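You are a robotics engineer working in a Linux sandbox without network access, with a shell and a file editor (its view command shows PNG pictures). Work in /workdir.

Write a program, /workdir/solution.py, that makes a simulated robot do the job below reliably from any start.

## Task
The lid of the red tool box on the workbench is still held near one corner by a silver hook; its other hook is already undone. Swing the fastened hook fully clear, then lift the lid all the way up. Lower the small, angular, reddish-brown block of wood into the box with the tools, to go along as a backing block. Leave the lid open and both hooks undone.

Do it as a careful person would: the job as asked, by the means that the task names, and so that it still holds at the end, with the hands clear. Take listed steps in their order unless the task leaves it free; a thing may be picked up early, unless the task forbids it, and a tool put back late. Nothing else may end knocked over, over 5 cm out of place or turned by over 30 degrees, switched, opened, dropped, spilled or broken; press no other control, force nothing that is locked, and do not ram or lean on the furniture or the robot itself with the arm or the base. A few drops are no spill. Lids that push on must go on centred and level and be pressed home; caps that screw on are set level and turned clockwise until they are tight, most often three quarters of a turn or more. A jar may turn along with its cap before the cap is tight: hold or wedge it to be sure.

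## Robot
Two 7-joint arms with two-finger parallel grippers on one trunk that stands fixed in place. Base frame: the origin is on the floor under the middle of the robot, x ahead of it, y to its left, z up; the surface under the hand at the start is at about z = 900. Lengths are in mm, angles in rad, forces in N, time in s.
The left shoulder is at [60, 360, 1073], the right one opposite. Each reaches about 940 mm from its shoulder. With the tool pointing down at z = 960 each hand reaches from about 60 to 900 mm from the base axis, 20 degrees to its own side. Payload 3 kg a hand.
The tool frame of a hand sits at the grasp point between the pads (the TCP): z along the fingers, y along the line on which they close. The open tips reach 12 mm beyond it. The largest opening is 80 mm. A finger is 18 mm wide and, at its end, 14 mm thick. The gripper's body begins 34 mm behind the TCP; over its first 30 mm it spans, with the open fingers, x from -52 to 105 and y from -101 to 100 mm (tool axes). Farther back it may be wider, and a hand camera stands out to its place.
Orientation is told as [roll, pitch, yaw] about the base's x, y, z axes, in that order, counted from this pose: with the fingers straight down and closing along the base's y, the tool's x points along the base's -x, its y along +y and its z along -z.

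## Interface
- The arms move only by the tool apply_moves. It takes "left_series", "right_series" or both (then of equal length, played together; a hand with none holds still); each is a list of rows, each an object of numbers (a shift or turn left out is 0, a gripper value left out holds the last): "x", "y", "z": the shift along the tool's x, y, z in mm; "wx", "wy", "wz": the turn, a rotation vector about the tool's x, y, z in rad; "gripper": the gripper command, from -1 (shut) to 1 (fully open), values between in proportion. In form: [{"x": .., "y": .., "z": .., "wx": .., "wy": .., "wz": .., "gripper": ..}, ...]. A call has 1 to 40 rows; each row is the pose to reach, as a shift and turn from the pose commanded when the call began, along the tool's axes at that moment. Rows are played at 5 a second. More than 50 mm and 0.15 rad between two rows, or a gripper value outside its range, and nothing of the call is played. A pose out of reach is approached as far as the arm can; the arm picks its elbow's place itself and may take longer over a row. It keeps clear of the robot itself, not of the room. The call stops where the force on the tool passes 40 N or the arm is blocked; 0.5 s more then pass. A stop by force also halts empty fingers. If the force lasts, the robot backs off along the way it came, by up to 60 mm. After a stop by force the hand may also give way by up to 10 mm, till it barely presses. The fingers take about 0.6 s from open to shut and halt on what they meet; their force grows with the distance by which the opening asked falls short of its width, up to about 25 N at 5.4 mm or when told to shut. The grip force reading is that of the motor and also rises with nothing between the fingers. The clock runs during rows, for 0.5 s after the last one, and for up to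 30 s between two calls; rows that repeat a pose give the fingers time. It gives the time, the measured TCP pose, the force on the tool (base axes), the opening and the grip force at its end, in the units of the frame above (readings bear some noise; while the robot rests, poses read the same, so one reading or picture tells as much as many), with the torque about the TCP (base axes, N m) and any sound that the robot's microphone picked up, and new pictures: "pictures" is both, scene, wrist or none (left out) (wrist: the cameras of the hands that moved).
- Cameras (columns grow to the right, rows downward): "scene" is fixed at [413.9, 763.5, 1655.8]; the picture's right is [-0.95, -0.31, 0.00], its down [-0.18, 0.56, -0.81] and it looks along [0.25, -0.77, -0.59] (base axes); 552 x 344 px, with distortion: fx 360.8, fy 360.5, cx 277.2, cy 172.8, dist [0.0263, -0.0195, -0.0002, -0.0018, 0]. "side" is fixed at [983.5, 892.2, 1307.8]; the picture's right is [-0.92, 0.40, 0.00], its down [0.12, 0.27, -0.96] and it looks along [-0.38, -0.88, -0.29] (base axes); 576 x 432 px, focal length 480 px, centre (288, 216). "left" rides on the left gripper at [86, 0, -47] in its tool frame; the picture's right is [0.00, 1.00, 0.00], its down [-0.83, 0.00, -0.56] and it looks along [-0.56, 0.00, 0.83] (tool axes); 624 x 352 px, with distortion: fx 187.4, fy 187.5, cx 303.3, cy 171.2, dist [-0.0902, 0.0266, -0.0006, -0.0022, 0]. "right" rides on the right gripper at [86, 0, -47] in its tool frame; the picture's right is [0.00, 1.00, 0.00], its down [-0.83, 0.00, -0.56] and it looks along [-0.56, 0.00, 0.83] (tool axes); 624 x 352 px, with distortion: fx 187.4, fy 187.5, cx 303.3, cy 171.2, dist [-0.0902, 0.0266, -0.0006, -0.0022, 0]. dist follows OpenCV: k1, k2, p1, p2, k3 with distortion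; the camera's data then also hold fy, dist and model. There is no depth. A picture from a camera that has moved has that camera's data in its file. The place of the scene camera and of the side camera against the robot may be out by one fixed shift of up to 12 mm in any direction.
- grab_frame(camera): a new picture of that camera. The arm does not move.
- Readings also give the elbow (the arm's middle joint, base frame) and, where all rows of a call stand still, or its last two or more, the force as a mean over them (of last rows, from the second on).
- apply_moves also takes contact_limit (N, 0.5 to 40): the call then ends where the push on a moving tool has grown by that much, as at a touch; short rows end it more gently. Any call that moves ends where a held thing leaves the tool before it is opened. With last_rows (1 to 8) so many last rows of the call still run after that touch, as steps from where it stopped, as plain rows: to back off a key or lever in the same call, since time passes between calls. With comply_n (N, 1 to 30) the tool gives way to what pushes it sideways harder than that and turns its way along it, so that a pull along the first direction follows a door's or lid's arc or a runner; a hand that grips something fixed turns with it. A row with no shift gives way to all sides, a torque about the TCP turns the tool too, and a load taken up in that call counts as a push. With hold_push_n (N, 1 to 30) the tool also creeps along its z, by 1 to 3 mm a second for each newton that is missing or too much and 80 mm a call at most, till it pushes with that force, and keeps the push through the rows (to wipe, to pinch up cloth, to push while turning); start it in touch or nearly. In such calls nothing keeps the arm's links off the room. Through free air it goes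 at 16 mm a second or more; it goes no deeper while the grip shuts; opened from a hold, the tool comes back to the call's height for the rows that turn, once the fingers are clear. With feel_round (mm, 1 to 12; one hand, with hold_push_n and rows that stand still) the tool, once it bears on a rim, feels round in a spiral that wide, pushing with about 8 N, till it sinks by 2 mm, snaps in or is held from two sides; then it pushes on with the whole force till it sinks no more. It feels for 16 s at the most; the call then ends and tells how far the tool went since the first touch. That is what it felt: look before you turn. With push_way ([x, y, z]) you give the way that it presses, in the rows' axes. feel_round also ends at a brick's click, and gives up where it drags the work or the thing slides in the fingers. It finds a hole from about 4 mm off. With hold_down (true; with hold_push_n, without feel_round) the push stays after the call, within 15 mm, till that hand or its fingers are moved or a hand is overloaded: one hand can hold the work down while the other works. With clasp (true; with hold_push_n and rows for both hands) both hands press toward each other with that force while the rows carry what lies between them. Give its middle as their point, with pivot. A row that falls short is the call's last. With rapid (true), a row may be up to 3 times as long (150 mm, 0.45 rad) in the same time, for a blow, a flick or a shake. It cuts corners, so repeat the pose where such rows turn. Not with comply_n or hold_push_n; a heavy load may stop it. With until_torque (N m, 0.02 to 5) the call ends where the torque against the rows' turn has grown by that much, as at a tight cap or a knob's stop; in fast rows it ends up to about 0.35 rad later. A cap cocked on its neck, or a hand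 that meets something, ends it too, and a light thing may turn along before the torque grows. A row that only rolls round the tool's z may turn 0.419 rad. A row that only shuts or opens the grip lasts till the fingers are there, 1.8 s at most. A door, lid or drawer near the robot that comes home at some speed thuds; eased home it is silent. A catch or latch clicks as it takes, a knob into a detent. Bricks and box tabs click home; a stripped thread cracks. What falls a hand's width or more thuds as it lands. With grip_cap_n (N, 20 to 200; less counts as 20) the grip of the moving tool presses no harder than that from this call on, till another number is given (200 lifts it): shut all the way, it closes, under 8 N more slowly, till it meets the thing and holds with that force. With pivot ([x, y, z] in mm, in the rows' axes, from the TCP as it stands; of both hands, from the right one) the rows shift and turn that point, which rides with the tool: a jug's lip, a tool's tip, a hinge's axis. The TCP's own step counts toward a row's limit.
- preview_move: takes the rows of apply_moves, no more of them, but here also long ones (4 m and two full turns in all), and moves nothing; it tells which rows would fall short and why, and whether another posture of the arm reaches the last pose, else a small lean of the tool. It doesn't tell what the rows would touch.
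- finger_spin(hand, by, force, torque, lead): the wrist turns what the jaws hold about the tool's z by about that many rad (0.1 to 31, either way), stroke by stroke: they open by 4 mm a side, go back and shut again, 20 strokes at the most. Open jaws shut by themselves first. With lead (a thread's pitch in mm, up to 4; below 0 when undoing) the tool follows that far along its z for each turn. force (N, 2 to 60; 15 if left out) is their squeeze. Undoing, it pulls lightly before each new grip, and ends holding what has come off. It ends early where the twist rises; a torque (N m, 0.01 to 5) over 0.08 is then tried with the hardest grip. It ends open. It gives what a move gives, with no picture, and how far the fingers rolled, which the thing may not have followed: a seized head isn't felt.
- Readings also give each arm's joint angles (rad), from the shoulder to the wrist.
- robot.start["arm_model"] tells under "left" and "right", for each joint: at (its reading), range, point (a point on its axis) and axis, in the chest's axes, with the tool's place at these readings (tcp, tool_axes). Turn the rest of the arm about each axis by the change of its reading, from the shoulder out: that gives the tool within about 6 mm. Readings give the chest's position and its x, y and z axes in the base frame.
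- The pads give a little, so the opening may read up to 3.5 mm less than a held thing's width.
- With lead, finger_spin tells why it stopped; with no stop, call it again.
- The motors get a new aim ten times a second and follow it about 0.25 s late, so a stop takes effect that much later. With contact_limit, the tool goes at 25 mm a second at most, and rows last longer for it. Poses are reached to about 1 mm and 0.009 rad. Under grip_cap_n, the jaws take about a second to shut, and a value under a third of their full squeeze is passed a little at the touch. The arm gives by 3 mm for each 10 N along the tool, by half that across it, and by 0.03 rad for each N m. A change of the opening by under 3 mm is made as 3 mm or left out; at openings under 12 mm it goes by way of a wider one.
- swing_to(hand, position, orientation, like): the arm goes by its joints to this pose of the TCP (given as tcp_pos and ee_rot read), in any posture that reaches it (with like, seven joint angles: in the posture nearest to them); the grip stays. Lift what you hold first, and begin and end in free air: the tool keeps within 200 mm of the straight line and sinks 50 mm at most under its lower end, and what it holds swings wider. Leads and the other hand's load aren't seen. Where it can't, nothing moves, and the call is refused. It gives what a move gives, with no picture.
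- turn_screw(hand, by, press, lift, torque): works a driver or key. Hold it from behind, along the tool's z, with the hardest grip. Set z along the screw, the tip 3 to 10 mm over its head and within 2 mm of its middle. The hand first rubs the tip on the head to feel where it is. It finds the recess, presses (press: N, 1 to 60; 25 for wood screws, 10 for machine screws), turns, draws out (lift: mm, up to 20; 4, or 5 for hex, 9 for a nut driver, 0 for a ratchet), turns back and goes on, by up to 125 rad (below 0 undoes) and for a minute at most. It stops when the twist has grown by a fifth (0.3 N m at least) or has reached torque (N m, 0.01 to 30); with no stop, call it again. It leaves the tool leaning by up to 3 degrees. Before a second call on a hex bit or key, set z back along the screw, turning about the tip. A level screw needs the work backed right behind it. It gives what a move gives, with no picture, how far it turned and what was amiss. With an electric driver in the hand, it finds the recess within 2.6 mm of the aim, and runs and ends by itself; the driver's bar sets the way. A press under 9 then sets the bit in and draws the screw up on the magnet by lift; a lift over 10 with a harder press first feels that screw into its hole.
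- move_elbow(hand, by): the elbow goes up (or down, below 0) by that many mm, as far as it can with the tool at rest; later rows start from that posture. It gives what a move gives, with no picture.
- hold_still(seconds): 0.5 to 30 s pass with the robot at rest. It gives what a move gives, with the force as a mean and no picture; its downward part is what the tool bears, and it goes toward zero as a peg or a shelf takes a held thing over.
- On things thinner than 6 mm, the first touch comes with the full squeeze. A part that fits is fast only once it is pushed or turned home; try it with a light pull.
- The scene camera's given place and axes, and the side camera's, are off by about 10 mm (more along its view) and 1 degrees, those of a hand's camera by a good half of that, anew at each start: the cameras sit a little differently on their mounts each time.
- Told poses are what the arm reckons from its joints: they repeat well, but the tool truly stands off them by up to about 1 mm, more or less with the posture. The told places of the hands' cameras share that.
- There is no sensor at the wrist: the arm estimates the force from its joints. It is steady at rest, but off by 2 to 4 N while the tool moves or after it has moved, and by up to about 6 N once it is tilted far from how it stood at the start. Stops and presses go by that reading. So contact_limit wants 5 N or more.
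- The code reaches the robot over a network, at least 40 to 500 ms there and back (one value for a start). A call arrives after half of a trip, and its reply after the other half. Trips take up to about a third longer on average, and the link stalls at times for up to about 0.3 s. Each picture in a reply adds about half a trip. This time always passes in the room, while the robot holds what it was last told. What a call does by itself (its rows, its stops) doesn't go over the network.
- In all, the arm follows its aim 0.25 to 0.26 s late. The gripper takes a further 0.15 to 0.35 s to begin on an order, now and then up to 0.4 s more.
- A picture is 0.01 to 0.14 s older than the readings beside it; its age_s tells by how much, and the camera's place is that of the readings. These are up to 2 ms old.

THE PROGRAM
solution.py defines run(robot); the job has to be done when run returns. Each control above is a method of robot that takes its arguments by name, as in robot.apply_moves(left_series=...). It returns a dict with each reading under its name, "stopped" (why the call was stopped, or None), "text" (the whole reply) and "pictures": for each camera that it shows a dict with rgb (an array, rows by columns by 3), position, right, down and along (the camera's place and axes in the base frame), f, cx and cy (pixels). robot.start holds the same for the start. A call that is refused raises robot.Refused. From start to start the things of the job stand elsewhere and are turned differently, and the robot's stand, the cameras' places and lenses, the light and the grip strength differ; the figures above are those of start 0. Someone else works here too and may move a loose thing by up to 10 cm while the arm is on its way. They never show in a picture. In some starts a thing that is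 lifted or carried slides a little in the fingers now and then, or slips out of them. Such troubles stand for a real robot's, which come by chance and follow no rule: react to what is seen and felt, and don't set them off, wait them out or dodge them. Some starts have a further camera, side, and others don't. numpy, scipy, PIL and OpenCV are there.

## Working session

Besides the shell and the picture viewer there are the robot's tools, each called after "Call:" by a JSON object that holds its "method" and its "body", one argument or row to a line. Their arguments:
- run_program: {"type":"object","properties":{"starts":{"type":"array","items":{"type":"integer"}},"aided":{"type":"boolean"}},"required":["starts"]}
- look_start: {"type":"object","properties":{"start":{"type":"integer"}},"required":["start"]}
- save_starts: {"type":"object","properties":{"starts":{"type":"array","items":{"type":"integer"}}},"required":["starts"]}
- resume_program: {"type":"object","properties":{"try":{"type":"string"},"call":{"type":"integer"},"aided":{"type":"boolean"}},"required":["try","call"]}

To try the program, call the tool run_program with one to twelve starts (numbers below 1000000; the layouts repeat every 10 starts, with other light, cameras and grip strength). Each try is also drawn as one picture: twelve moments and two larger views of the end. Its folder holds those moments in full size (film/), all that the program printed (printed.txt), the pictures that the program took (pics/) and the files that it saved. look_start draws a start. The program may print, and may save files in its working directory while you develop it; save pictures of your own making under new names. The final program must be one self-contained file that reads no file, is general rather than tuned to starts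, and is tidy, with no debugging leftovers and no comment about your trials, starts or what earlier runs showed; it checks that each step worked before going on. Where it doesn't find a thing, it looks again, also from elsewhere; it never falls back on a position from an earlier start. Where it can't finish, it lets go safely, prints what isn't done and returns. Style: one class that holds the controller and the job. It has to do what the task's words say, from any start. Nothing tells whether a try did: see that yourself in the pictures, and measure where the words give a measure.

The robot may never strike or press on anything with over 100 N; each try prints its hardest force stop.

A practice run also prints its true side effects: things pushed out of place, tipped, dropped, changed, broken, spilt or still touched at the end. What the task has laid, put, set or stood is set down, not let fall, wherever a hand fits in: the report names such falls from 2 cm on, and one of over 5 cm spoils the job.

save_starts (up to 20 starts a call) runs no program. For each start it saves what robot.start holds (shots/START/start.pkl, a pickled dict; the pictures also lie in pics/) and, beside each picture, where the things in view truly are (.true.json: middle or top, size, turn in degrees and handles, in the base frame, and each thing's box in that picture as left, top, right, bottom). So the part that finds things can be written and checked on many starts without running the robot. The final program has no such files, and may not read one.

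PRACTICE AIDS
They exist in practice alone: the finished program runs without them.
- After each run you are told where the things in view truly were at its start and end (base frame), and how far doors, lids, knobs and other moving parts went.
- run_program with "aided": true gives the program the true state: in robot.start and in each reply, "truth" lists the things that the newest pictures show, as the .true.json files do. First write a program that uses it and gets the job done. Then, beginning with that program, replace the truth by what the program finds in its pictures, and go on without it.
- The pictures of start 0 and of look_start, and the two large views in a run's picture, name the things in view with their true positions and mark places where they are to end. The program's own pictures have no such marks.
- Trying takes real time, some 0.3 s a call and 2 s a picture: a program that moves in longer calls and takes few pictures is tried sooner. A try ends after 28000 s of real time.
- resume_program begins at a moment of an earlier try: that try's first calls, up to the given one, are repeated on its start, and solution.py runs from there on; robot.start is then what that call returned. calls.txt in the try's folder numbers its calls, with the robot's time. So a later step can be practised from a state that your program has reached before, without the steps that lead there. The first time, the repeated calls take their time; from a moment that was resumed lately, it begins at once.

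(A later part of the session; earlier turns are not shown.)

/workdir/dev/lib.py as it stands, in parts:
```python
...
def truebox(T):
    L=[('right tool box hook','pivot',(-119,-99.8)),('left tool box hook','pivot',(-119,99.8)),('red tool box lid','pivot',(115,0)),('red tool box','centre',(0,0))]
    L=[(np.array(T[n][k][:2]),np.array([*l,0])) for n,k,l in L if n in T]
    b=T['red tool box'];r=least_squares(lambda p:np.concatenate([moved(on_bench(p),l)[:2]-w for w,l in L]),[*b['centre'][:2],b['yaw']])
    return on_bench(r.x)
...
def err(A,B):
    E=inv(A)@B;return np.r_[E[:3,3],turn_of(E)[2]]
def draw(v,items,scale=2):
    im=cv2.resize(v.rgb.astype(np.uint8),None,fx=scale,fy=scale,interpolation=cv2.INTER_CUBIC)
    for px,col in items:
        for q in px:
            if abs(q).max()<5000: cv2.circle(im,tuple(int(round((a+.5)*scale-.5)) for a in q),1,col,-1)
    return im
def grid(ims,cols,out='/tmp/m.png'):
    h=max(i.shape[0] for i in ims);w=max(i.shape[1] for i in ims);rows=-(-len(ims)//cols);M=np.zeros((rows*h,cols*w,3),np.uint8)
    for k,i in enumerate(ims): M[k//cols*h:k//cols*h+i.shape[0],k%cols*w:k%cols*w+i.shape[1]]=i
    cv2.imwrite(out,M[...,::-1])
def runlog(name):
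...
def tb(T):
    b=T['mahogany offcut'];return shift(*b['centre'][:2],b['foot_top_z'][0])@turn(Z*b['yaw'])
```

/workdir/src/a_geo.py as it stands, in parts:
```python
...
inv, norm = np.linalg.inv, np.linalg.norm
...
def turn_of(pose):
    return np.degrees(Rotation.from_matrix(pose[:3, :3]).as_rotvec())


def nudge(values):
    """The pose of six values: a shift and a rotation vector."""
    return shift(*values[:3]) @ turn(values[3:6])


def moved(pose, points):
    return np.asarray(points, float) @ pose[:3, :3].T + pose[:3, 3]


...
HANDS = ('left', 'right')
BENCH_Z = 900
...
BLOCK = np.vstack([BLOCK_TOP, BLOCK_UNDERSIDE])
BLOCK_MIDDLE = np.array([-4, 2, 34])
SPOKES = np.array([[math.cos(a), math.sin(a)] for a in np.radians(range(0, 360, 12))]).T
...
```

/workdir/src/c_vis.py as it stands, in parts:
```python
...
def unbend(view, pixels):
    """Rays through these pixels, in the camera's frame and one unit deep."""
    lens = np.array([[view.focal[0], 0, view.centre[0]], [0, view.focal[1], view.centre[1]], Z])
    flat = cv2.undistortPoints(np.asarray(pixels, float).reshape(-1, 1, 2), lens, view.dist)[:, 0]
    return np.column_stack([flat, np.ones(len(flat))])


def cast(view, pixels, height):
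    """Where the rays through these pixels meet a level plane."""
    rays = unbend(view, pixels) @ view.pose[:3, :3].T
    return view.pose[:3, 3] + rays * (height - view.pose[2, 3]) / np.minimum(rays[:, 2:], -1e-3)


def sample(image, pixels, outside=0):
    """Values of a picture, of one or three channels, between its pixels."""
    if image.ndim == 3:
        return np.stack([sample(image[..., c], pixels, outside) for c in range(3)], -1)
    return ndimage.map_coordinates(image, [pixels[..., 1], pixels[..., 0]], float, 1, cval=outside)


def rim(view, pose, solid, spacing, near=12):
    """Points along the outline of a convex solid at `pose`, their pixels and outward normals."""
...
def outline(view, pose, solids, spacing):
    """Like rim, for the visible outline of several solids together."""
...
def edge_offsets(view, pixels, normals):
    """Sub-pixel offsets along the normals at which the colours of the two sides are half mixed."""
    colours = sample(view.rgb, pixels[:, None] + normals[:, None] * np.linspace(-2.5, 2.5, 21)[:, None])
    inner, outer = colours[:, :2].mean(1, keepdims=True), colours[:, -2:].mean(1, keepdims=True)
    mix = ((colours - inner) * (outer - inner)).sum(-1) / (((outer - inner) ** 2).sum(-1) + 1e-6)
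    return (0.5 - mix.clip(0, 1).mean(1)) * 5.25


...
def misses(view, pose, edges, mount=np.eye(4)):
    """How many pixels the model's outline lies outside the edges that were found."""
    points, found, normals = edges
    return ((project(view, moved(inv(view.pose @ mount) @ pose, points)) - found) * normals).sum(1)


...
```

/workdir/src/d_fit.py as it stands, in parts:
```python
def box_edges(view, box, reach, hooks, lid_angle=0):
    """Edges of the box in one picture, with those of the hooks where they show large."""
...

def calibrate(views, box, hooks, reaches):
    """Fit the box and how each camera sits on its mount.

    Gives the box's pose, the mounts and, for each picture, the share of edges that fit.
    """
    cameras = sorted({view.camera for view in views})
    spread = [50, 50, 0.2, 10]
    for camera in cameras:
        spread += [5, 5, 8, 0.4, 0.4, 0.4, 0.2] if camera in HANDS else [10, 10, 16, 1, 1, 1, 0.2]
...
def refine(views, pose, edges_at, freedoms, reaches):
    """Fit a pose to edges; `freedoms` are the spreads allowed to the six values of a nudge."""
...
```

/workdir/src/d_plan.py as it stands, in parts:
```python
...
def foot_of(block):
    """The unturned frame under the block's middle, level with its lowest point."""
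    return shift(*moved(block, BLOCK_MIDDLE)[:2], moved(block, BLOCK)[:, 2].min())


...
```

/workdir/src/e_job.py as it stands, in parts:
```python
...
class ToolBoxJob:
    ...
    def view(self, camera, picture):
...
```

View /tmp/m.png

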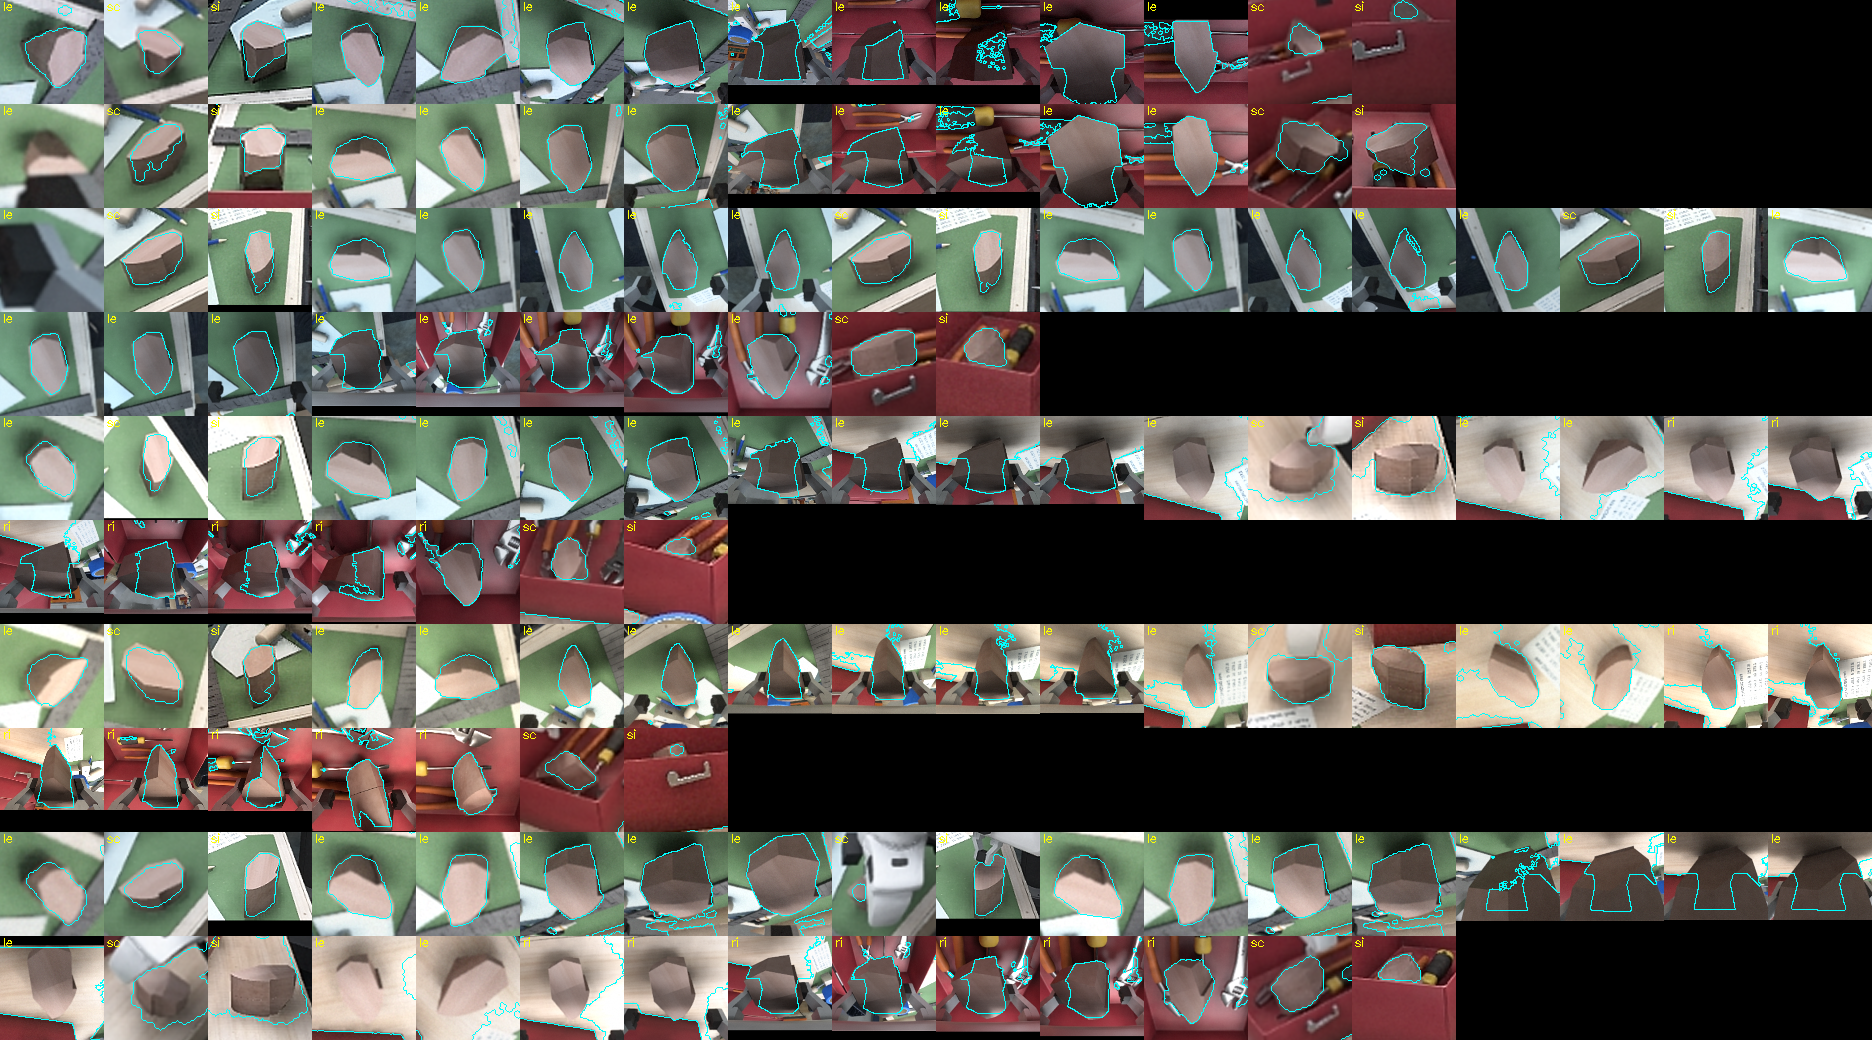

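```bash
cd /workdir; cat > src/d_gblock.py <<'E'
# ---------------------------------------------------------------- finding the block

def chroma(rgb):
    """For each pixel, the logarithms of red over green and of green over blue."""
    return -np.diff(np.log(cv2.GaussianBlur(rgb.astype(np.float32), (0, 0), 1) + 6), axis=-1)


def colour_cast(rgb):
    """The chroma that grey has in this picture."""
    colours = chroma(rgb)[(rgb.min(-1) > 40) & (rgb.max(-1) < 200)]
    grey = np.zeros(2)
    for window in (0.2, 0.12, 0.08, 0.08):
        grey = np.median(colours[norm(colours - grey, axis=1) < window], axis=0)
    return grey


def wood_patches(view):
    """Reddish-brown patches of about the block's size, with their reach along the SPOKES."""
    warm, yellow = np.moveaxis(chroma(view.rgb) - view.grey, -1, 0)
    brown = view.clear & (warm > 0.03) & (yellow < 0.25) & (warm < 0.3 + 2 * yellow.clip(-0.04, 0.08))
    hidden = ndimage.binary_dilation(~view.clear, iterations=3)
    disc = cv2.getStructuringElement(cv2.MORPH_ELLIPSE, (7, 7))
    patches = []
    for slope, level in itertools.product((0.3, 0.9), (0.03, 0.05, 0.07, 0.09, 0.11, 0.135, 0.16)):
        mask = cv2.morphologyEx((brown & (warm - slope * yellow > level)).astype(np.uint8), cv2.MORPH_OPEN, disc)
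        for contour in cv2.findContours(mask, cv2.RETR_EXTERNAL, cv2.CHAIN_APPROX_NONE)[0]:
            pixels = contour[:, 0]
            point = cast(view, pixels.mean(0), BENCH_Z + BLOCK_MIDDLE[2])[0]
            flat = unbend(view, pixels)[:, :2].astype(np.float32)
            depth = moved(inv(view.pose), point)[2]
            area = cv2.contourArea(flat) * depth ** 2 / math.hypot(1, *flat.mean(0))
            if 1800 < area < 8500 and depth < 1400:
                reach = flat @ SPOKES + 1.2 / view.focal[0]
                cut = hidden[pixels[:, 1], pixels[:, 0], None] & (reach > reach.max(0) - 1.5 / view.focal[0])
                if cut.any(0).mean() < 0.5:
                    patches.append(SimpleNamespace(view=view, point=point, reach=reach.max(0),
                                                   whole=~cut.any(0), pixels=pixels))
    return patches


def patch_misses(patch, poses):
    """By how many mm the block's outline, at one or many poses, passes that of the patch."""
    to_camera = inv(patch.view.pose) @ poses
    seen = BLOCK @ np.swapaxes(to_camera[..., :3, :3], -1, -2) + to_camera[..., None, :3, 3]
    depth = np.maximum(seen[..., 2:], 15)
    return ((seen[..., :2] / depth @ SPOKES).max(-2) - patch.reach) * depth.mean(-2)


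def patch_cost(patch, poses, slide=False):
    """How badly the patch fits the block at these poses, if need be slid across the picture."""
    miss = patch_misses(patch, poses)
    if slide:
        miss = miss - miss[..., patch.whole] @ np.linalg.pinv(SPOKES[:, patch.whole]) @ SPOKES
    return np.hypot(1.5, np.where(patch.whole, miss, np.minimum(miss, 0))).mean(-1) - 1.5


def resting_poses():
    """The ways in which the block can lie on a level top, with its middle over the origin."""
    downs, poses = [], []
    hull = ConvexHull(BLOCK)
    for plane in sorted(hull.equations, key=lambda plane: -plane @ [*BLOCK_MIDDLE, 1]):
        under = BLOCK_MIDDLE - plane[:3] * (plane @ [*BLOCK_MIDDLE, 1])
        if (hull.equations @ [*under, 1]).max() < 1 and all(down @ plane[:3] < 0.98 for down in downs):
            downs.append(plane[:3])
            pose = np.eye(4)
            pose[:3, :3] = Rotation.align_vectors([-Z], [plane[:3]])[0].as_matrix()
            poses.append(inv(foot_of(pose)) @ pose)
    return poses


def wood_edges(view, pose, reach):
    """Points on the block's outline, each with the clearest change of colour within reach."""
    points, pixels, normals = outline(view, pose, [BLOCK], 3)
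    steps = np.arange(-reach, reach + 0.1, 0.5)
    line = pixels[:, None] + normals[:, None] * steps[:, None]
    change = np.log((sample(view.rgb, line + 1.2 * normals[:, None]) + 10)
                    / (sample(view.rgb, line - 1.2 * normals[:, None]) + 10))
    strength = np.hypot(0.4 * change.mean(-1), 2 * norm(np.diff(change), axis=-1))
    found = pixels + normals * steps[(strength / (1 + (steps / (reach + 1)) ** 2)).argmax(1), None]
    found += normals * edge_offsets(view, found, normals)[:, None].clip(-0.7, 0.7)
    keep = strength.max(1) > 0.07
    return points[keep], found[keep], normals[keep]


def fit_block(groups, pose, freedoms):
    """Fit the block to the best patch of each picture; gives the pose and the mean cost."""
    foot = foot_of(pose)
    for slide in (True, False):
        patches = [min(group, key=lambda patch: patch_cost(patch, pose, slide)) for group in groups]
        start = inv(foot) @ pose

        def errors(values):
            pose = foot @ nudge(values * freedoms) @ start
            miss = [(patch_misses(patch, pose), patch.whole) for patch in patches]
            return np.concatenate([values] + [np.where(whole, m, np.minimum(m, 0)) / 2 for m, whole in miss])

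        pose = foot @ nudge(least_squares(errors, np.zeros(6), loss='soft_l1', max_nfev=10).x * freedoms) @ start
    return pose, np.mean([patch_cost(patch, pose) for patch in patches])
E
cd dev; cat > t10.py <<'E'
from lib import *
R=resting_poses()
for p in R: print(p[2,:3],moved(p,BLOCK)[:,2].max().round(1), moved(p,BLOCK_MIDDLE)[2].round(1))
for r in sys.argv[1:]:
    log=runlog(r)
    for i,l in enumerate(log):
        v=l['v']
        if l['stage'] in('find_block','pick','free_spots') and 'mahogany offcut' in l['truth'] and l['truth']['mahogany offcut']['tilt']<3:
            B=tb(l['truth']);t=time.process_time();P=wood_patches(v);t=time.process_time()-t
            g=[p for p in P if norm(p.point-moved(B,BLOCK_MIDDLE))<35]
            if not g: print(r[-2:],i,l['cam'],l['stage'],len(P),'none');continue
            q,c=fit_block([g],B,np.array([20,20,.3,.1,.1,20]))
            q2,n=refine([v],q,wood_edges,np.array([5,5,.3,.1,.1,5]),(3,2))
            print(r[-2:],i,l['cam'][:2],l['stage'][:5],'mat' if B[2,3]>901 else 'BEN',len(P),len(g),f'{t:.2f}s cost {c:.2f}',err(B,q)[[0,1,3]],err(B,q2)[[0,1,3]],f'{n/len(outline(v,q2,[BLOCK],3)[0]):.2f}')
E
python3 t10.py 008_start20 010_start22 010_start23 010_start24 010_start25
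```

```text
[0.49 0.87 0.  ] 56.2 24.8
[ 0.11 -0.99  0.  ] 59.3 25.7
[-0.  0. -1.] 61.0 27.0
[ 0.06  1.   -0.  ] 54.8 27.6
[-0.42 -0.91 -0.  ] 53.9 28.1
[-0.75  0.    0.66] 82.0 31.5
[0. 0. 1.] 61.0 34.0
[-0.78  0.63  0.  ] 95.0 47.8
20 25 le free_ mat 15 7 0.13s cost 0.42 [-8.09 -7.33  3.64] [-3.93 -3.14  1.  ] 0.98
20 26 scene find_block 1 none
20 27 si find_ mat 13 8 0.10s cost 0.51 [-13.85   6.17   1.81] [-7.5   2.87 -0.58] 0.89
20 28 le find_ mat 41 12 0.15s cost 0.24 [-2.34 -1.69  0.52] [-1.49 -1.8   0.03] 0.88
20 29 le find_ mat 31 7 0.11s cost 0.30 [-1.12 -5.99  1.18] [-0.33 -3.78  0.08] 0.94
20 30 le pick mat 34 13 0.14s cost 0.24 [-3.28 -1.45  0.28] [ 0.34 -2.91 -0.55] 0.92
20 31 le pick mat 17 9 0.11s cost 0.29 [-3.7  -1.22  0.6 ] [ 0.41 -2.96 -0.85] 0.95
22 19 left free_spots 13 none
22 20 sc find_ mat 15 9 0.09s cost 0.37 [-2.41  2.61 -0.48] [-3.38  1.66  0.35] 1.00
22 21 si find_ mat 16 9 0.10s cost 0.18 [-2.88 -2.43  1.14] [-4.9  -0.96  0.45] 0.89
22 22 le find_ mat 19 10 0.10s cost 0.77 [ 0.63 -2.87  0.15] [ 0.04 -2.48 -0.71] 0.92
22 23 le find_ mat 20 11 0.09s cost 0.43 [ 1.38 -1.07 -0.58] [ 3.46 -2.31 -1.02] 0.91
22 24 le pick mat 13 11 0.09s cost 0.74 [-0.57  0.96  0.82] [-0.7   1.4  -0.36] 0.91
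22 25 le pick mat 9 9 0.07s cost 0.67 [0.09 0.51 0.21] [-0.44  1.26 -0.29] 0.90
22 27 sc find_ mat 21 9 0.09s cost 0.29 [-3.    1.63 -0.48] [-4.    1.82 -0.21] 1.00
22 28 si find_ mat 14 9 0.09s cost 0.22 [-2.96 -2.62  1.67] [-5.31 -1.49  0.69] 0.90
22 29 le find_ mat 24 10 0.10s cost 0.85 [ 0.08 -2.54 -1.37] [-0.34 -2.12 -0.91] 0.89
22 30 le find_ mat 20 11 0.09s cost 0.41 [ 3.04 -1.22  0.31] [ 3.1  -1.24 -0.96] 0.90
22 31 le pick mat 8 8 0.07s cost 0.94 [-0.32  0.28  0.28] [-0.78  1.45 -0.64] 0.92
22 32 le pick mat 11 9 0.08s cost 0.76 [-0.27  0.13 -0.68] [-0.89  1.39 -1.38] 0.73
22 34 sc find_ mat 13 10 0.08s cost 0.32 [-3.37  1.09  0.5 ] [-3.99  1.86  0.05] 1.00
22 35 si find_ mat 19 10 0.10s cost 0.24 [-3.17 -2.39  1.68] [-4.88 -1.4   0.53] 1.00
22 36 le find_ mat 29 10 0.13s cost 0.56 [ 0.13 -2.27 -0.78] [-0.28 -1.89 -0.82] 0.93
22 37 le find_ mat 21 11 0.09s cost 0.53 [ 2.09 -0.74  0.2 ] [ 2.61 -0.96 -0.87] 0.92
22 38 le pick mat 15 11 0.08s cost 0.52 [ 2.49 -1.34 -0.  ] [ 1.86 -0.9  -0.84] 0.93
22 39 le pick mat 13 11 0.08s cost 0.41 [ 2.06 -1.09 -1.02] [ 1.74 -0.61 -0.82] 0.93
23 20 le free_ mat 27 11 0.10s cost 0.49 [ 2.54 -2.44  2.97] [ 2.87 -2.66  0.92] 1.00
23 21 sc find_ mat 19 9 0.08s cost 0.60 [ 7.69 -8.53  1.51] [ 3.74 -4.2  -0.09] 1.00
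23 22 side find_block 1 none
23 23 le find_ mat 37 11 0.14s cost 0.34 [-1.1   0.23  0.73] [-0.66 -0.32  0.13] 0.94
23 24 le find_ mat 29 11 0.10s cost 0.20 [ 0.79 -2.26  0.53] [ 0.82 -2.06  0.21] 0.95
23 25 le pick mat 29 12 0.11s cost 0.13 [-1.18 -2.01 -0.04] [-0.53 -2.11 -0.18] 0.90
23 26 le pick mat 18 12 0.11s cost 0.18 [-1.89 -1.95  0.05] [-0.8  -2.1  -0.28] 0.94
23 32 sc find_ BEN 20 7 0.08s cost 1.19 [-0.97  0.72 -2.69] [-0.33  0.46 -3.86] 0.81
23 33 side find_block 1 none
23 34 le find_ BEN 9 4 0.12s cost 0.25 [-1.51  0.17  0.88] [-0.45 -0.46  0.75] 0.86
23 35 le find_ BEN 18 6 0.11s cost 0.22 [2.42 1.25 1.11] [ 1.78  0.43 -0.03] 0.90
23 36 ri pick BEN 8 6 0.10s cost 0.17 [-0.36  0.03  0.42] [ 0.28 -0.37 -0.45] 0.86
23 37 ri pick BEN 8 6 0.10s cost 0.19 [ 0.   -0.21  0.01] [ 0.36 -0.52 -0.73] 0.90
24 19 le free_ mat 28 7 0.10s cost 0.66 [-2.4   2.44 -0.3 ] [-2.91 -2.54 -0.96] 0.98
24 20 sc find_ mat 29 9 0.09s cost 0.62 [-1.92 -4.02  3.  ] [-3.01 -2.45  0.52] 0.97
24 21 si find_ mat 9 5 0.10s cost 0.41 [ 7.51 -4.5   1.51] [ 3.32 -3.77  0.61] 0.98
24 22 le find_ mat 23 9 0.13s cost 0.26 [ 0.72 -1.17 -0.87] [-2.45 -0.59 -0.39] 0.97
24 23 le find_ mat 21 11 0.10s cost 0.29 [-1.34 -1.11 -2.11] [-1.86 -3.29 -0.58] 0.96
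24 24 le pick mat 17 11 0.11s cost 0.20 [-0.17 -0.57  0.4 ] [-1.39 -0.07 -0.35] 0.92
24 25 le pick mat 15 11 0.11s cost 0.17 [ 0.11 -0.09  0.72] [-1.35 -0.09 -0.86] 0.92
24 31 sc find_ BEN 27 7 0.09s cost 0.35 [-1.61 -0.74  4.68] [0.22 1.68 2.54] 1.00
24 32 si find_ BEN 8 6 0.12s cost 0.44 [ 2.12 -6.02  1.61] [ 0.35 -3.65  0.48] 0.96
24 33 le find_ BEN 10 7 0.11s cost 0.54 [-1.43  0.1   2.  ] [-1.03  0.7   0.34] 0.89
24 34 le find_ BEN 16 7 0.11s cost 0.85 [-5.63 -2.38 -1.5 ] [-3.06 -1.33 -0.78] 0.99
24 35 ri pick BEN 9 7 0.11s cost 0.13 [ 1.34 -0.74  0.56] [0.05 0.61 0.17] 0.90
24 36 ri pick BEN 7 6 0.10s cost 0.13 [ 1.64 -1.17  0.06] [0.31 0.35 0.06] 0.83
25 20 le free_ mat 28 6 0.11s cost 0.93 [-14.56   0.37   0.19] [-10.48   0.74  -1.92] 1.00
25 21 sc find_ mat 27 9 0.10s cost 0.47 [-7.82 -4.43 -0.61] [-9.04 -3.98  0.28] 1.00
25 22 si find_ mat 14 9 0.08s cost 0.05 [-2.22 -1.72 -0.49] [-2.7  -1.7  -0.63] 1.00
25 23 le find_ mat 31 11 0.13s cost 0.81 [-2.92  1.9   2.56] [-0.89 -0.23  4.  ] 0.66
25 24 le find_ mat 27 9 0.12s cost 0.79 [-10.98   2.94   5.35] [-10.84   3.1   -0.1 ] 0.76
25 25 le pick mat 24 10 0.13s cost 1.36 [ 4.52 -6.71 -0.23] [ 8.81 -9.44 -0.59] 0.72
25 26 le pick mat 13 6 0.11s cost 0.42 [ 10.19 -10.22  -3.67] [ 12.17 -12.13  -2.39] 0.94
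25 28 scene find_block 14 none
25 29 si find_ mat 16 9 0.09s cost 0.49 [-4.12 -1.72 -3.86] [-2.14 -2.17 -1.83] 0.91
25 30 le find_ mat 27 12 0.14s cost 0.69 [-3.33  4.26  2.34] [-0.1  -0.89  3.54] 0.73
25 31 le find_ mat 25 10 0.10s cost 1.36 [-8.24  2.32  3.49] [-8.86  4.09  2.12] 0.74
25 32 le pick mat 14 9 0.11s cost 1.95 [-10.81  -0.44   0.41] [-4.78 -4.19  3.16] 0.60
25 33 le pick mat 12 7 0.10s cost 0.42 [  9.99 -10.64  -2.94] [ 12.44 -11.92  -2.53] 0.89
25 39 sc find_ BEN 22 5 0.10s cost 2.41 [ 3.37 -7.59  8.45] [ 3.48 -6.65  7.01] 0.82
25 40 si find_ BEN 15 7 0.09s cost 0.22 [-0.76 -4.51  1.15] [-0.06 -4.24  1.63] 0.88
25 41 le find_ BEN 13 5 0.13s cost 1.69 [ 3.08 -2.74  5.14] [ 2.59 -3.65  5.73] 0.28
25 42 le find_ BEN 16 5 0.11s cost 1.02 [7.2  0.32 0.11] [ 7.84 -0.01 -5.81] 0.73
25 43 ri pick BEN 6 6 0.09s cost 0.11 [ 1.18 -0.05  1.04] [ 0.1   0.04 -0.51] 0.84
25 44 ri pick BEN 6 6 0.08s cost 0.17 [ 1.31 -0.31  0.41] [-0.05  0.27 -0.35] 0.82
```

```bash
cd /workdir/dev; cat > t11.py <<'E'
from lib import *
ims=[]
for r in sys.argv[1:]:
    r,*idx=r.split(':');log=runlog(r)
    for i in idx:
        l=log[int(i)];v=l['v'];B=tb(l['truth'])
        raw=SimpleNamespace(**vars(v));raw.pose=v.told
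        print(i,l['pic'].get('age_s'),l['truth']['mahogany offcut'],l['tool'][:3,3])
        ims.append(draw(v,[(rim(v,B,BLOCK,4)[1],(0,255,255)),(rim(raw,B,BLOCK,4)[1],(255,255,0))],1))
grid(ims,3)
E
python3 t11.py 010_start25:23:24:25:26:41:42; grep '< survey' ../runs/010_start25/printed.txt
```

```text
23 0.036 {'name': 'mahogany offcut', 'centre': [917.0, 320.0, 933.0], 'size': [95.0, 57.0, 61.0], 'yaw': -150.0, 'tilt': 0, 'foot_top_z': [902.0, 963.0]} [ 815.9  349.5 1111.5]
24 0.04 {'name': 'mahogany offcut', 'centre': [917.0, 320.0, 933.0], 'size': [95.0, 57.0, 61.0], 'yaw': -150.0, 'tilt': 0, 'foot_top_z': [902.0, 963.0]} [ 812.9  302.1 1113.2]
25 0.034 {'name': 'mahogany offcut', 'centre': [917.0, 320.0, 933.0], 'size': [95.0, 57.0, 61.0], 'yaw': -150.0, 'tilt': 0, 'foot_top_z': [902.0, 963.0]} [ 883.7  315.2 1029.9]
26 0.052 {'name': 'mahogany offcut', 'centre': [917.0, 320.0, 933.0], 'size': [95.0, 57.0, 61.0], 'yaw': -150.0, 'tilt': 0, 'foot_top_z': [902.0, 963.0]} [902.4 317.7 988.6]
41 0.023 {'name': 'mahogany offcut', 'centre': [671.0, 88.0, 930.0], 'size': [95.0, 57.0, 61.0], 'yaw': 155.0, 'tilt': 0, 'foot_top_z': [900.0, 961.0]} [ 646.7  128.8 1111.5]
42 0.037 {'name': 'mahogany offcut', 'centre': [671.0, 88.0, 930.0], 'size': [95.0, 57.0, 61.0], 'yaw': 155.0, 'tilt': 0, 'foot_top_z': [900.0, 961.0]} [ 624.4   82.3 1110.1]
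< survey (6.0s) box err [ 0.3 -0.2 -2.6  0.   0.   0.1] hooks [-2.3 75.6] {'left': array([-0.3,  0.1,  4.5, -1. , -1.6, -0.2]), 'right': array([ 0.6,  2.2, -0.5, -0.3,  0.3, -0.3]), 'scene': array([-0. ,  0.1,  0. , -1.4, -0.8, -0.2]), 'side': array([ 0. ,  0. ,  0.1, -0.1,  0.4,  0. ])}
```

View /tmp/m.png

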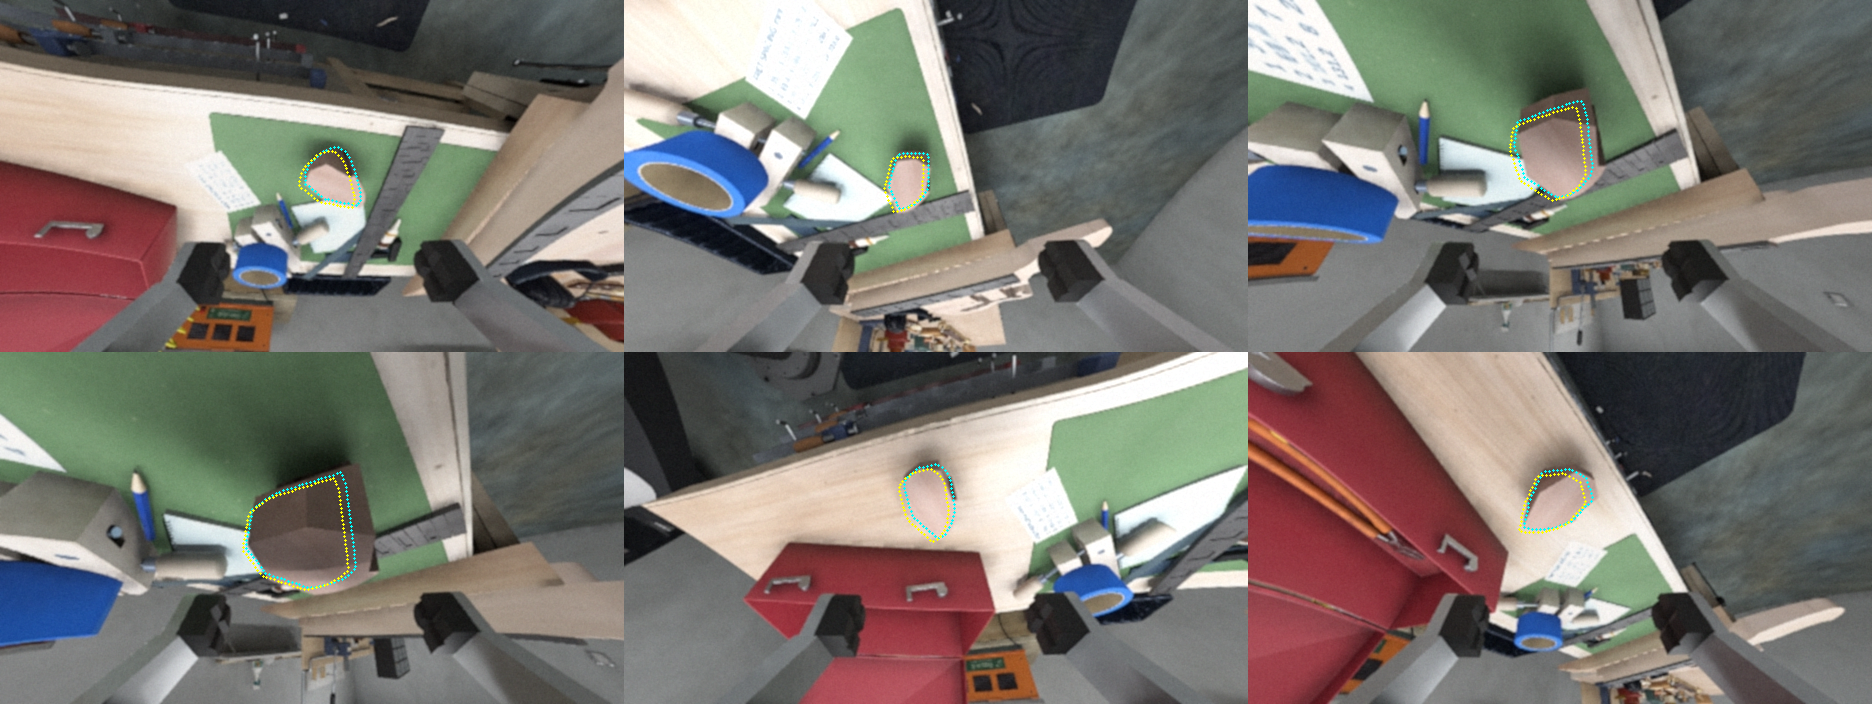

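```bash
cd /workdir; python3 - <<'E'
p='src/d_fit.py';s=open(p).read()
s=s.replace('''def calibrate(views, box, hooks, reaches):''','''def settle(errors, values, tolerance):
    """Values, in units of their spread, that make the errors small; outliers count little."""
    def softened(values):
        miss = errors(values)
        return np.concatenate([values, miss / tolerance / (1 + (miss / tolerance) ** 2) ** 0.25])

    for _ in range(4):
        here = softened(values)
        slopes = np.column_stack([(softened(values + 1e-3 * unit) - here) / 1e-3 for unit in np.eye(len(values))])
        values = values - np.linalg.lstsq(slopes, here, rcond=None)[0]
    return values


def calibrate(views, box, hooks, reaches):''')
open('/tmp/d_fit_try.py','w').write(s)
E
cd dev; cat > t12.py <<'E'
from lib import *
def settle(errors, values, tol, its=4, weight=1):
    for _ in range(its):
        miss=errors(values)
        J=np.column_stack([errors(values+1e-3*u)-miss for u in np.eye(len(values))])/1e-3
        w=weight/(tol**2+miss**2)
        H=J.T@(J*w[:,None])+np.eye(len(values))
        values=values-np.linalg.solve(H,J.T@(w*miss)+values)
    settle.H=H
    return values
def calib(views, box, hooks, reaches,fixed=False,extra=[],weight=1):
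    cameras = sorted({view.camera for view in views})
    spread = [50, 50, 0.5, 10] if not fixed else [.3,.3,.1,.05]
    for camera in cameras:
        spread += [4, 4, 6, 0.4, 0.4, 0.4, 0.2] if camera in HANDS else [8, 8, 14, .8, .8, .8, 0.2]
    spread=np.array(spread);values = np.zeros(len(spread))
    def model(values):
        values=values*spread
        settings = dict(zip(cameras, values[4:].reshape(-1, 7)))
        return (box @ nudge([*values[:3], 0, 0, values[3]]),{c: nudge(s) for c, s in settings.items()},{c: s[6] for c, s in settings.items()})
    def errors(values):
        pose, mounts, bloom = model(values)
        return [misses(view, pose, found, inv(view.pose) @ view.told @ mounts[view.camera]) + bloom[view.camera] for view, found in zip(views, edges)]+[misses(v,B,f,inv(v.pose)@v.told@mounts[v.camera]) for (v,B),f in zip(extra,ee)]
    for reach in reaches:
        edges = [box_edges(view, model(values)[0], reach, hooks) for view in views]
        ee=[wood_edges(v,B,reach*2) for v,B in extra]
        values = settle(lambda v: np.concatenate(errors(v)), values, max(0.5, reach / 8),weight=weight)
        pose, mounts, bl = model(values)
        for view in views+[v for v,B in extra]: view.pose = view.told @ mounts[view.camera]
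    sd=np.sqrt(np.diag(inv(settle.H)))*spread
    return pose, mounts, dict(zip(cameras,sd[4:].reshape(-1,7))),bl
six=lambda m:np.r_[m[:3,3],turn_of(m)]
if __name__=='__main__':
  for r in sys.argv[1:]:
    log=runlog(r);S=[l for l in log if l['stage']=='survey'];TB=truebox(S[-1]['truth'])
    S=[l for l in S if l['box'] is not None];V=[l['v'] for l in S];old=log[-1]['mounts']
    for v in V: v.pose=v.told
    t=time.process_time();box,m,sd,bl=calib(V,S[-1]['box'],{},(24,12,6,3),weight=.3)
    box,m,sd,bl=calib(V,box,{-100:0,100:80},(3,2),weight=.3);t=time.process_time()-t
    ex=[(l['v'],tb(l['truth'])) for l in log if l['stage'] in('find_block','pick') and l['cam'] in HANDS and l['truth']['mahogany offcut']['tilt']<2]
    for v,B in ex: v.pose=v.told@m[v.camera]
    _,m2,_,_=calib(V,TB,{-100:0,100:80},(6,4,3,2,1.5),True,ex)
    print(r,f'{t:.1f}s',err(TB,box),bl)
    for c in HANDS: print(' ',c,'old',six(old[c]),'new',six(m[c]),'sd',sd[c][:3],'ref',six(m2[c]))
E
python3 t12.py 008_start20 008_start21 010_start22 010_start23 010_start24 010_start25
```

```text
008_start20 4.9s [ 0.14  0.74 -0.58  0.13] {'left': np.float64(0.3460363881497769), 'right': np.float64(0.2576389971966651), 'scene': np.float64(0.17454536829742162), 'side': np.float64(0.10273814073157442)}
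  left old [-1.46  0.58  8.36 -0.04 -0.69 -0.12] new [-1.25  0.46  9.57 -0.03 -0.61 -0.3 ] sd [0.66 0.69 0.38] ref [-5.08 -0.55 11.14 -0.12 -0.27 -0.12]
  right old [-2.66  4.41 -2.58  0.34  0.18 -0.13] new [-3.88  4.89 -3.39  0.29  0.46 -0.18] sd [0.86 0.66 0.43] ref [-3.56  5.49 -4.02  0.35  0.41 -0.15]
008_start21 5.1s [-1.    1.27  0.43 -0.01] {'left': np.float64(0.27514543813435305), 'right': np.float64(-0.006669595379395871), 'scene': np.float64(0.005650198524196223), 'side': np.float64(0.0070057406373871)}
  left old [ 0.5   0.96  8.05 -0.35  0.28  0.31] new [ 0.6   1.07 12.2  -0.11  0.21  0.34] sd [0.67 0.57 0.35] ref [-1.85 -0.26 14.35 -0.15  0.53  0.38]
  right old [-1.63  2.06  9.68  0.41  0.42  0.  ] new [-1.04  2.08  9.25  0.36  0.45  0.  ] sd [0.6  0.41 0.3 ] ref [-2.02  1.4   9.25  0.31  0.55 -0.05]
010_start22 5.0s [-0.42 -0.09 -0.37 -0.11] {'left': np.float64(0.08295297777962456), 'right': np.float64(-0.1757705976889523), 'scene': np.float64(0.08169979322904473), 'side': np.float64(0.08306155536064354)}
  left old [ 0.43  1.11 -2.69  0.49 -0.08 -0.3 ] new [ 0.53  3.35 -6.73  0.47 -0.14 -0.08] sd [0.97 0.77 0.5 ] ref [-0.89  4.72 -5.3   0.64  0.16 -0.25]
  right old [-0.44  2.37  1.95  0.05  0.13  0.16] new [-1.2   4.18  2.9   0.2   0.15  0.29] sd [0.98 0.65 0.41] ref [-2.51  5.84  3.26  0.35  0.34  0.3 ]
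010_start23 5.0s [ 0.99 -0.2  -0.43  0.33] {'left': np.float64(-0.0597661791336503), 'right': np.float64(-0.09442920732908869), 'scene': np.float64(-0.04675733009206349), 'side': np.float64(0.058980541752372634)}
  left old [ 0.1  -1.21  3.61  0.28 -0.32 -0.83] new [-0.93 -1.98  3.95  0.16 -0.19 -0.8 ] sd [0.48 0.66 0.35] ref [-3.37 -0.91  4.41  0.3   0.1  -0.68]
  right old [ 0.26  3.76  3.25 -0.54 -0.41  0.16] new [-3.08  5.19  4.55 -0.25  0.02  0.34] sd [0.55 0.45 0.33] ref [-0.41  4.87  3.37 -0.4  -0.33  0.29]
010_start24 5.1s [ 0.58  0.25 -0.82  0.26] {'left': np.float64(-0.03267648613680366), 'right': np.float64(-0.0744153510446083), 'scene': np.float64(0.045895667844154796), 'side': np.float64(0.03659395967538892)}
  left old [ 1.22  1.51  0.67 -0.58 -0.05 -0.28] new [ 2.71  4.06  0.67 -0.27 -0.15 -0.36] sd [0.49 0.72 0.32] ref [ 1.81  4.44  0.23 -0.29 -0.04 -0.36]
  right old [ 0.95 -1.03  5.36  0.49 -0.35 -0.71] new [-1.62 -2.58  8.35  0.33 -0.01 -0.58] sd [0.54 0.45 0.34] ref [ 0.34 -2.67  7.75  0.24 -0.28 -0.64]
010_start25 4.8s [-0.29 -0.27 -1.64  0.1 ] {'left': np.float64(0.03332524056047935), 'right': np.float64(-0.11959412012050885), 'scene': np.float64(0.14229406748343354), 'side': np.float64(0.05741533581067401)}
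  left old [-0.33  0.06  4.48 -1.03 -1.57 -0.19] new [-5.97  4.23 22.85  0.46 -0.08 -0.13] sd [0.41 0.57 0.3 ] ref [-9.35  5.65 23.47  0.51  0.31 -0.08]
  right old [ 0.61  2.18 -0.55 -0.31  0.3  -0.3 ] new [-0.53  3.62 -1.94 -0.21  0.49 -0.23] sd [0.58 0.47 0.36] ref [ 0.36  3.73 -2.89 -0.3   0.39 -0.4 ]
```

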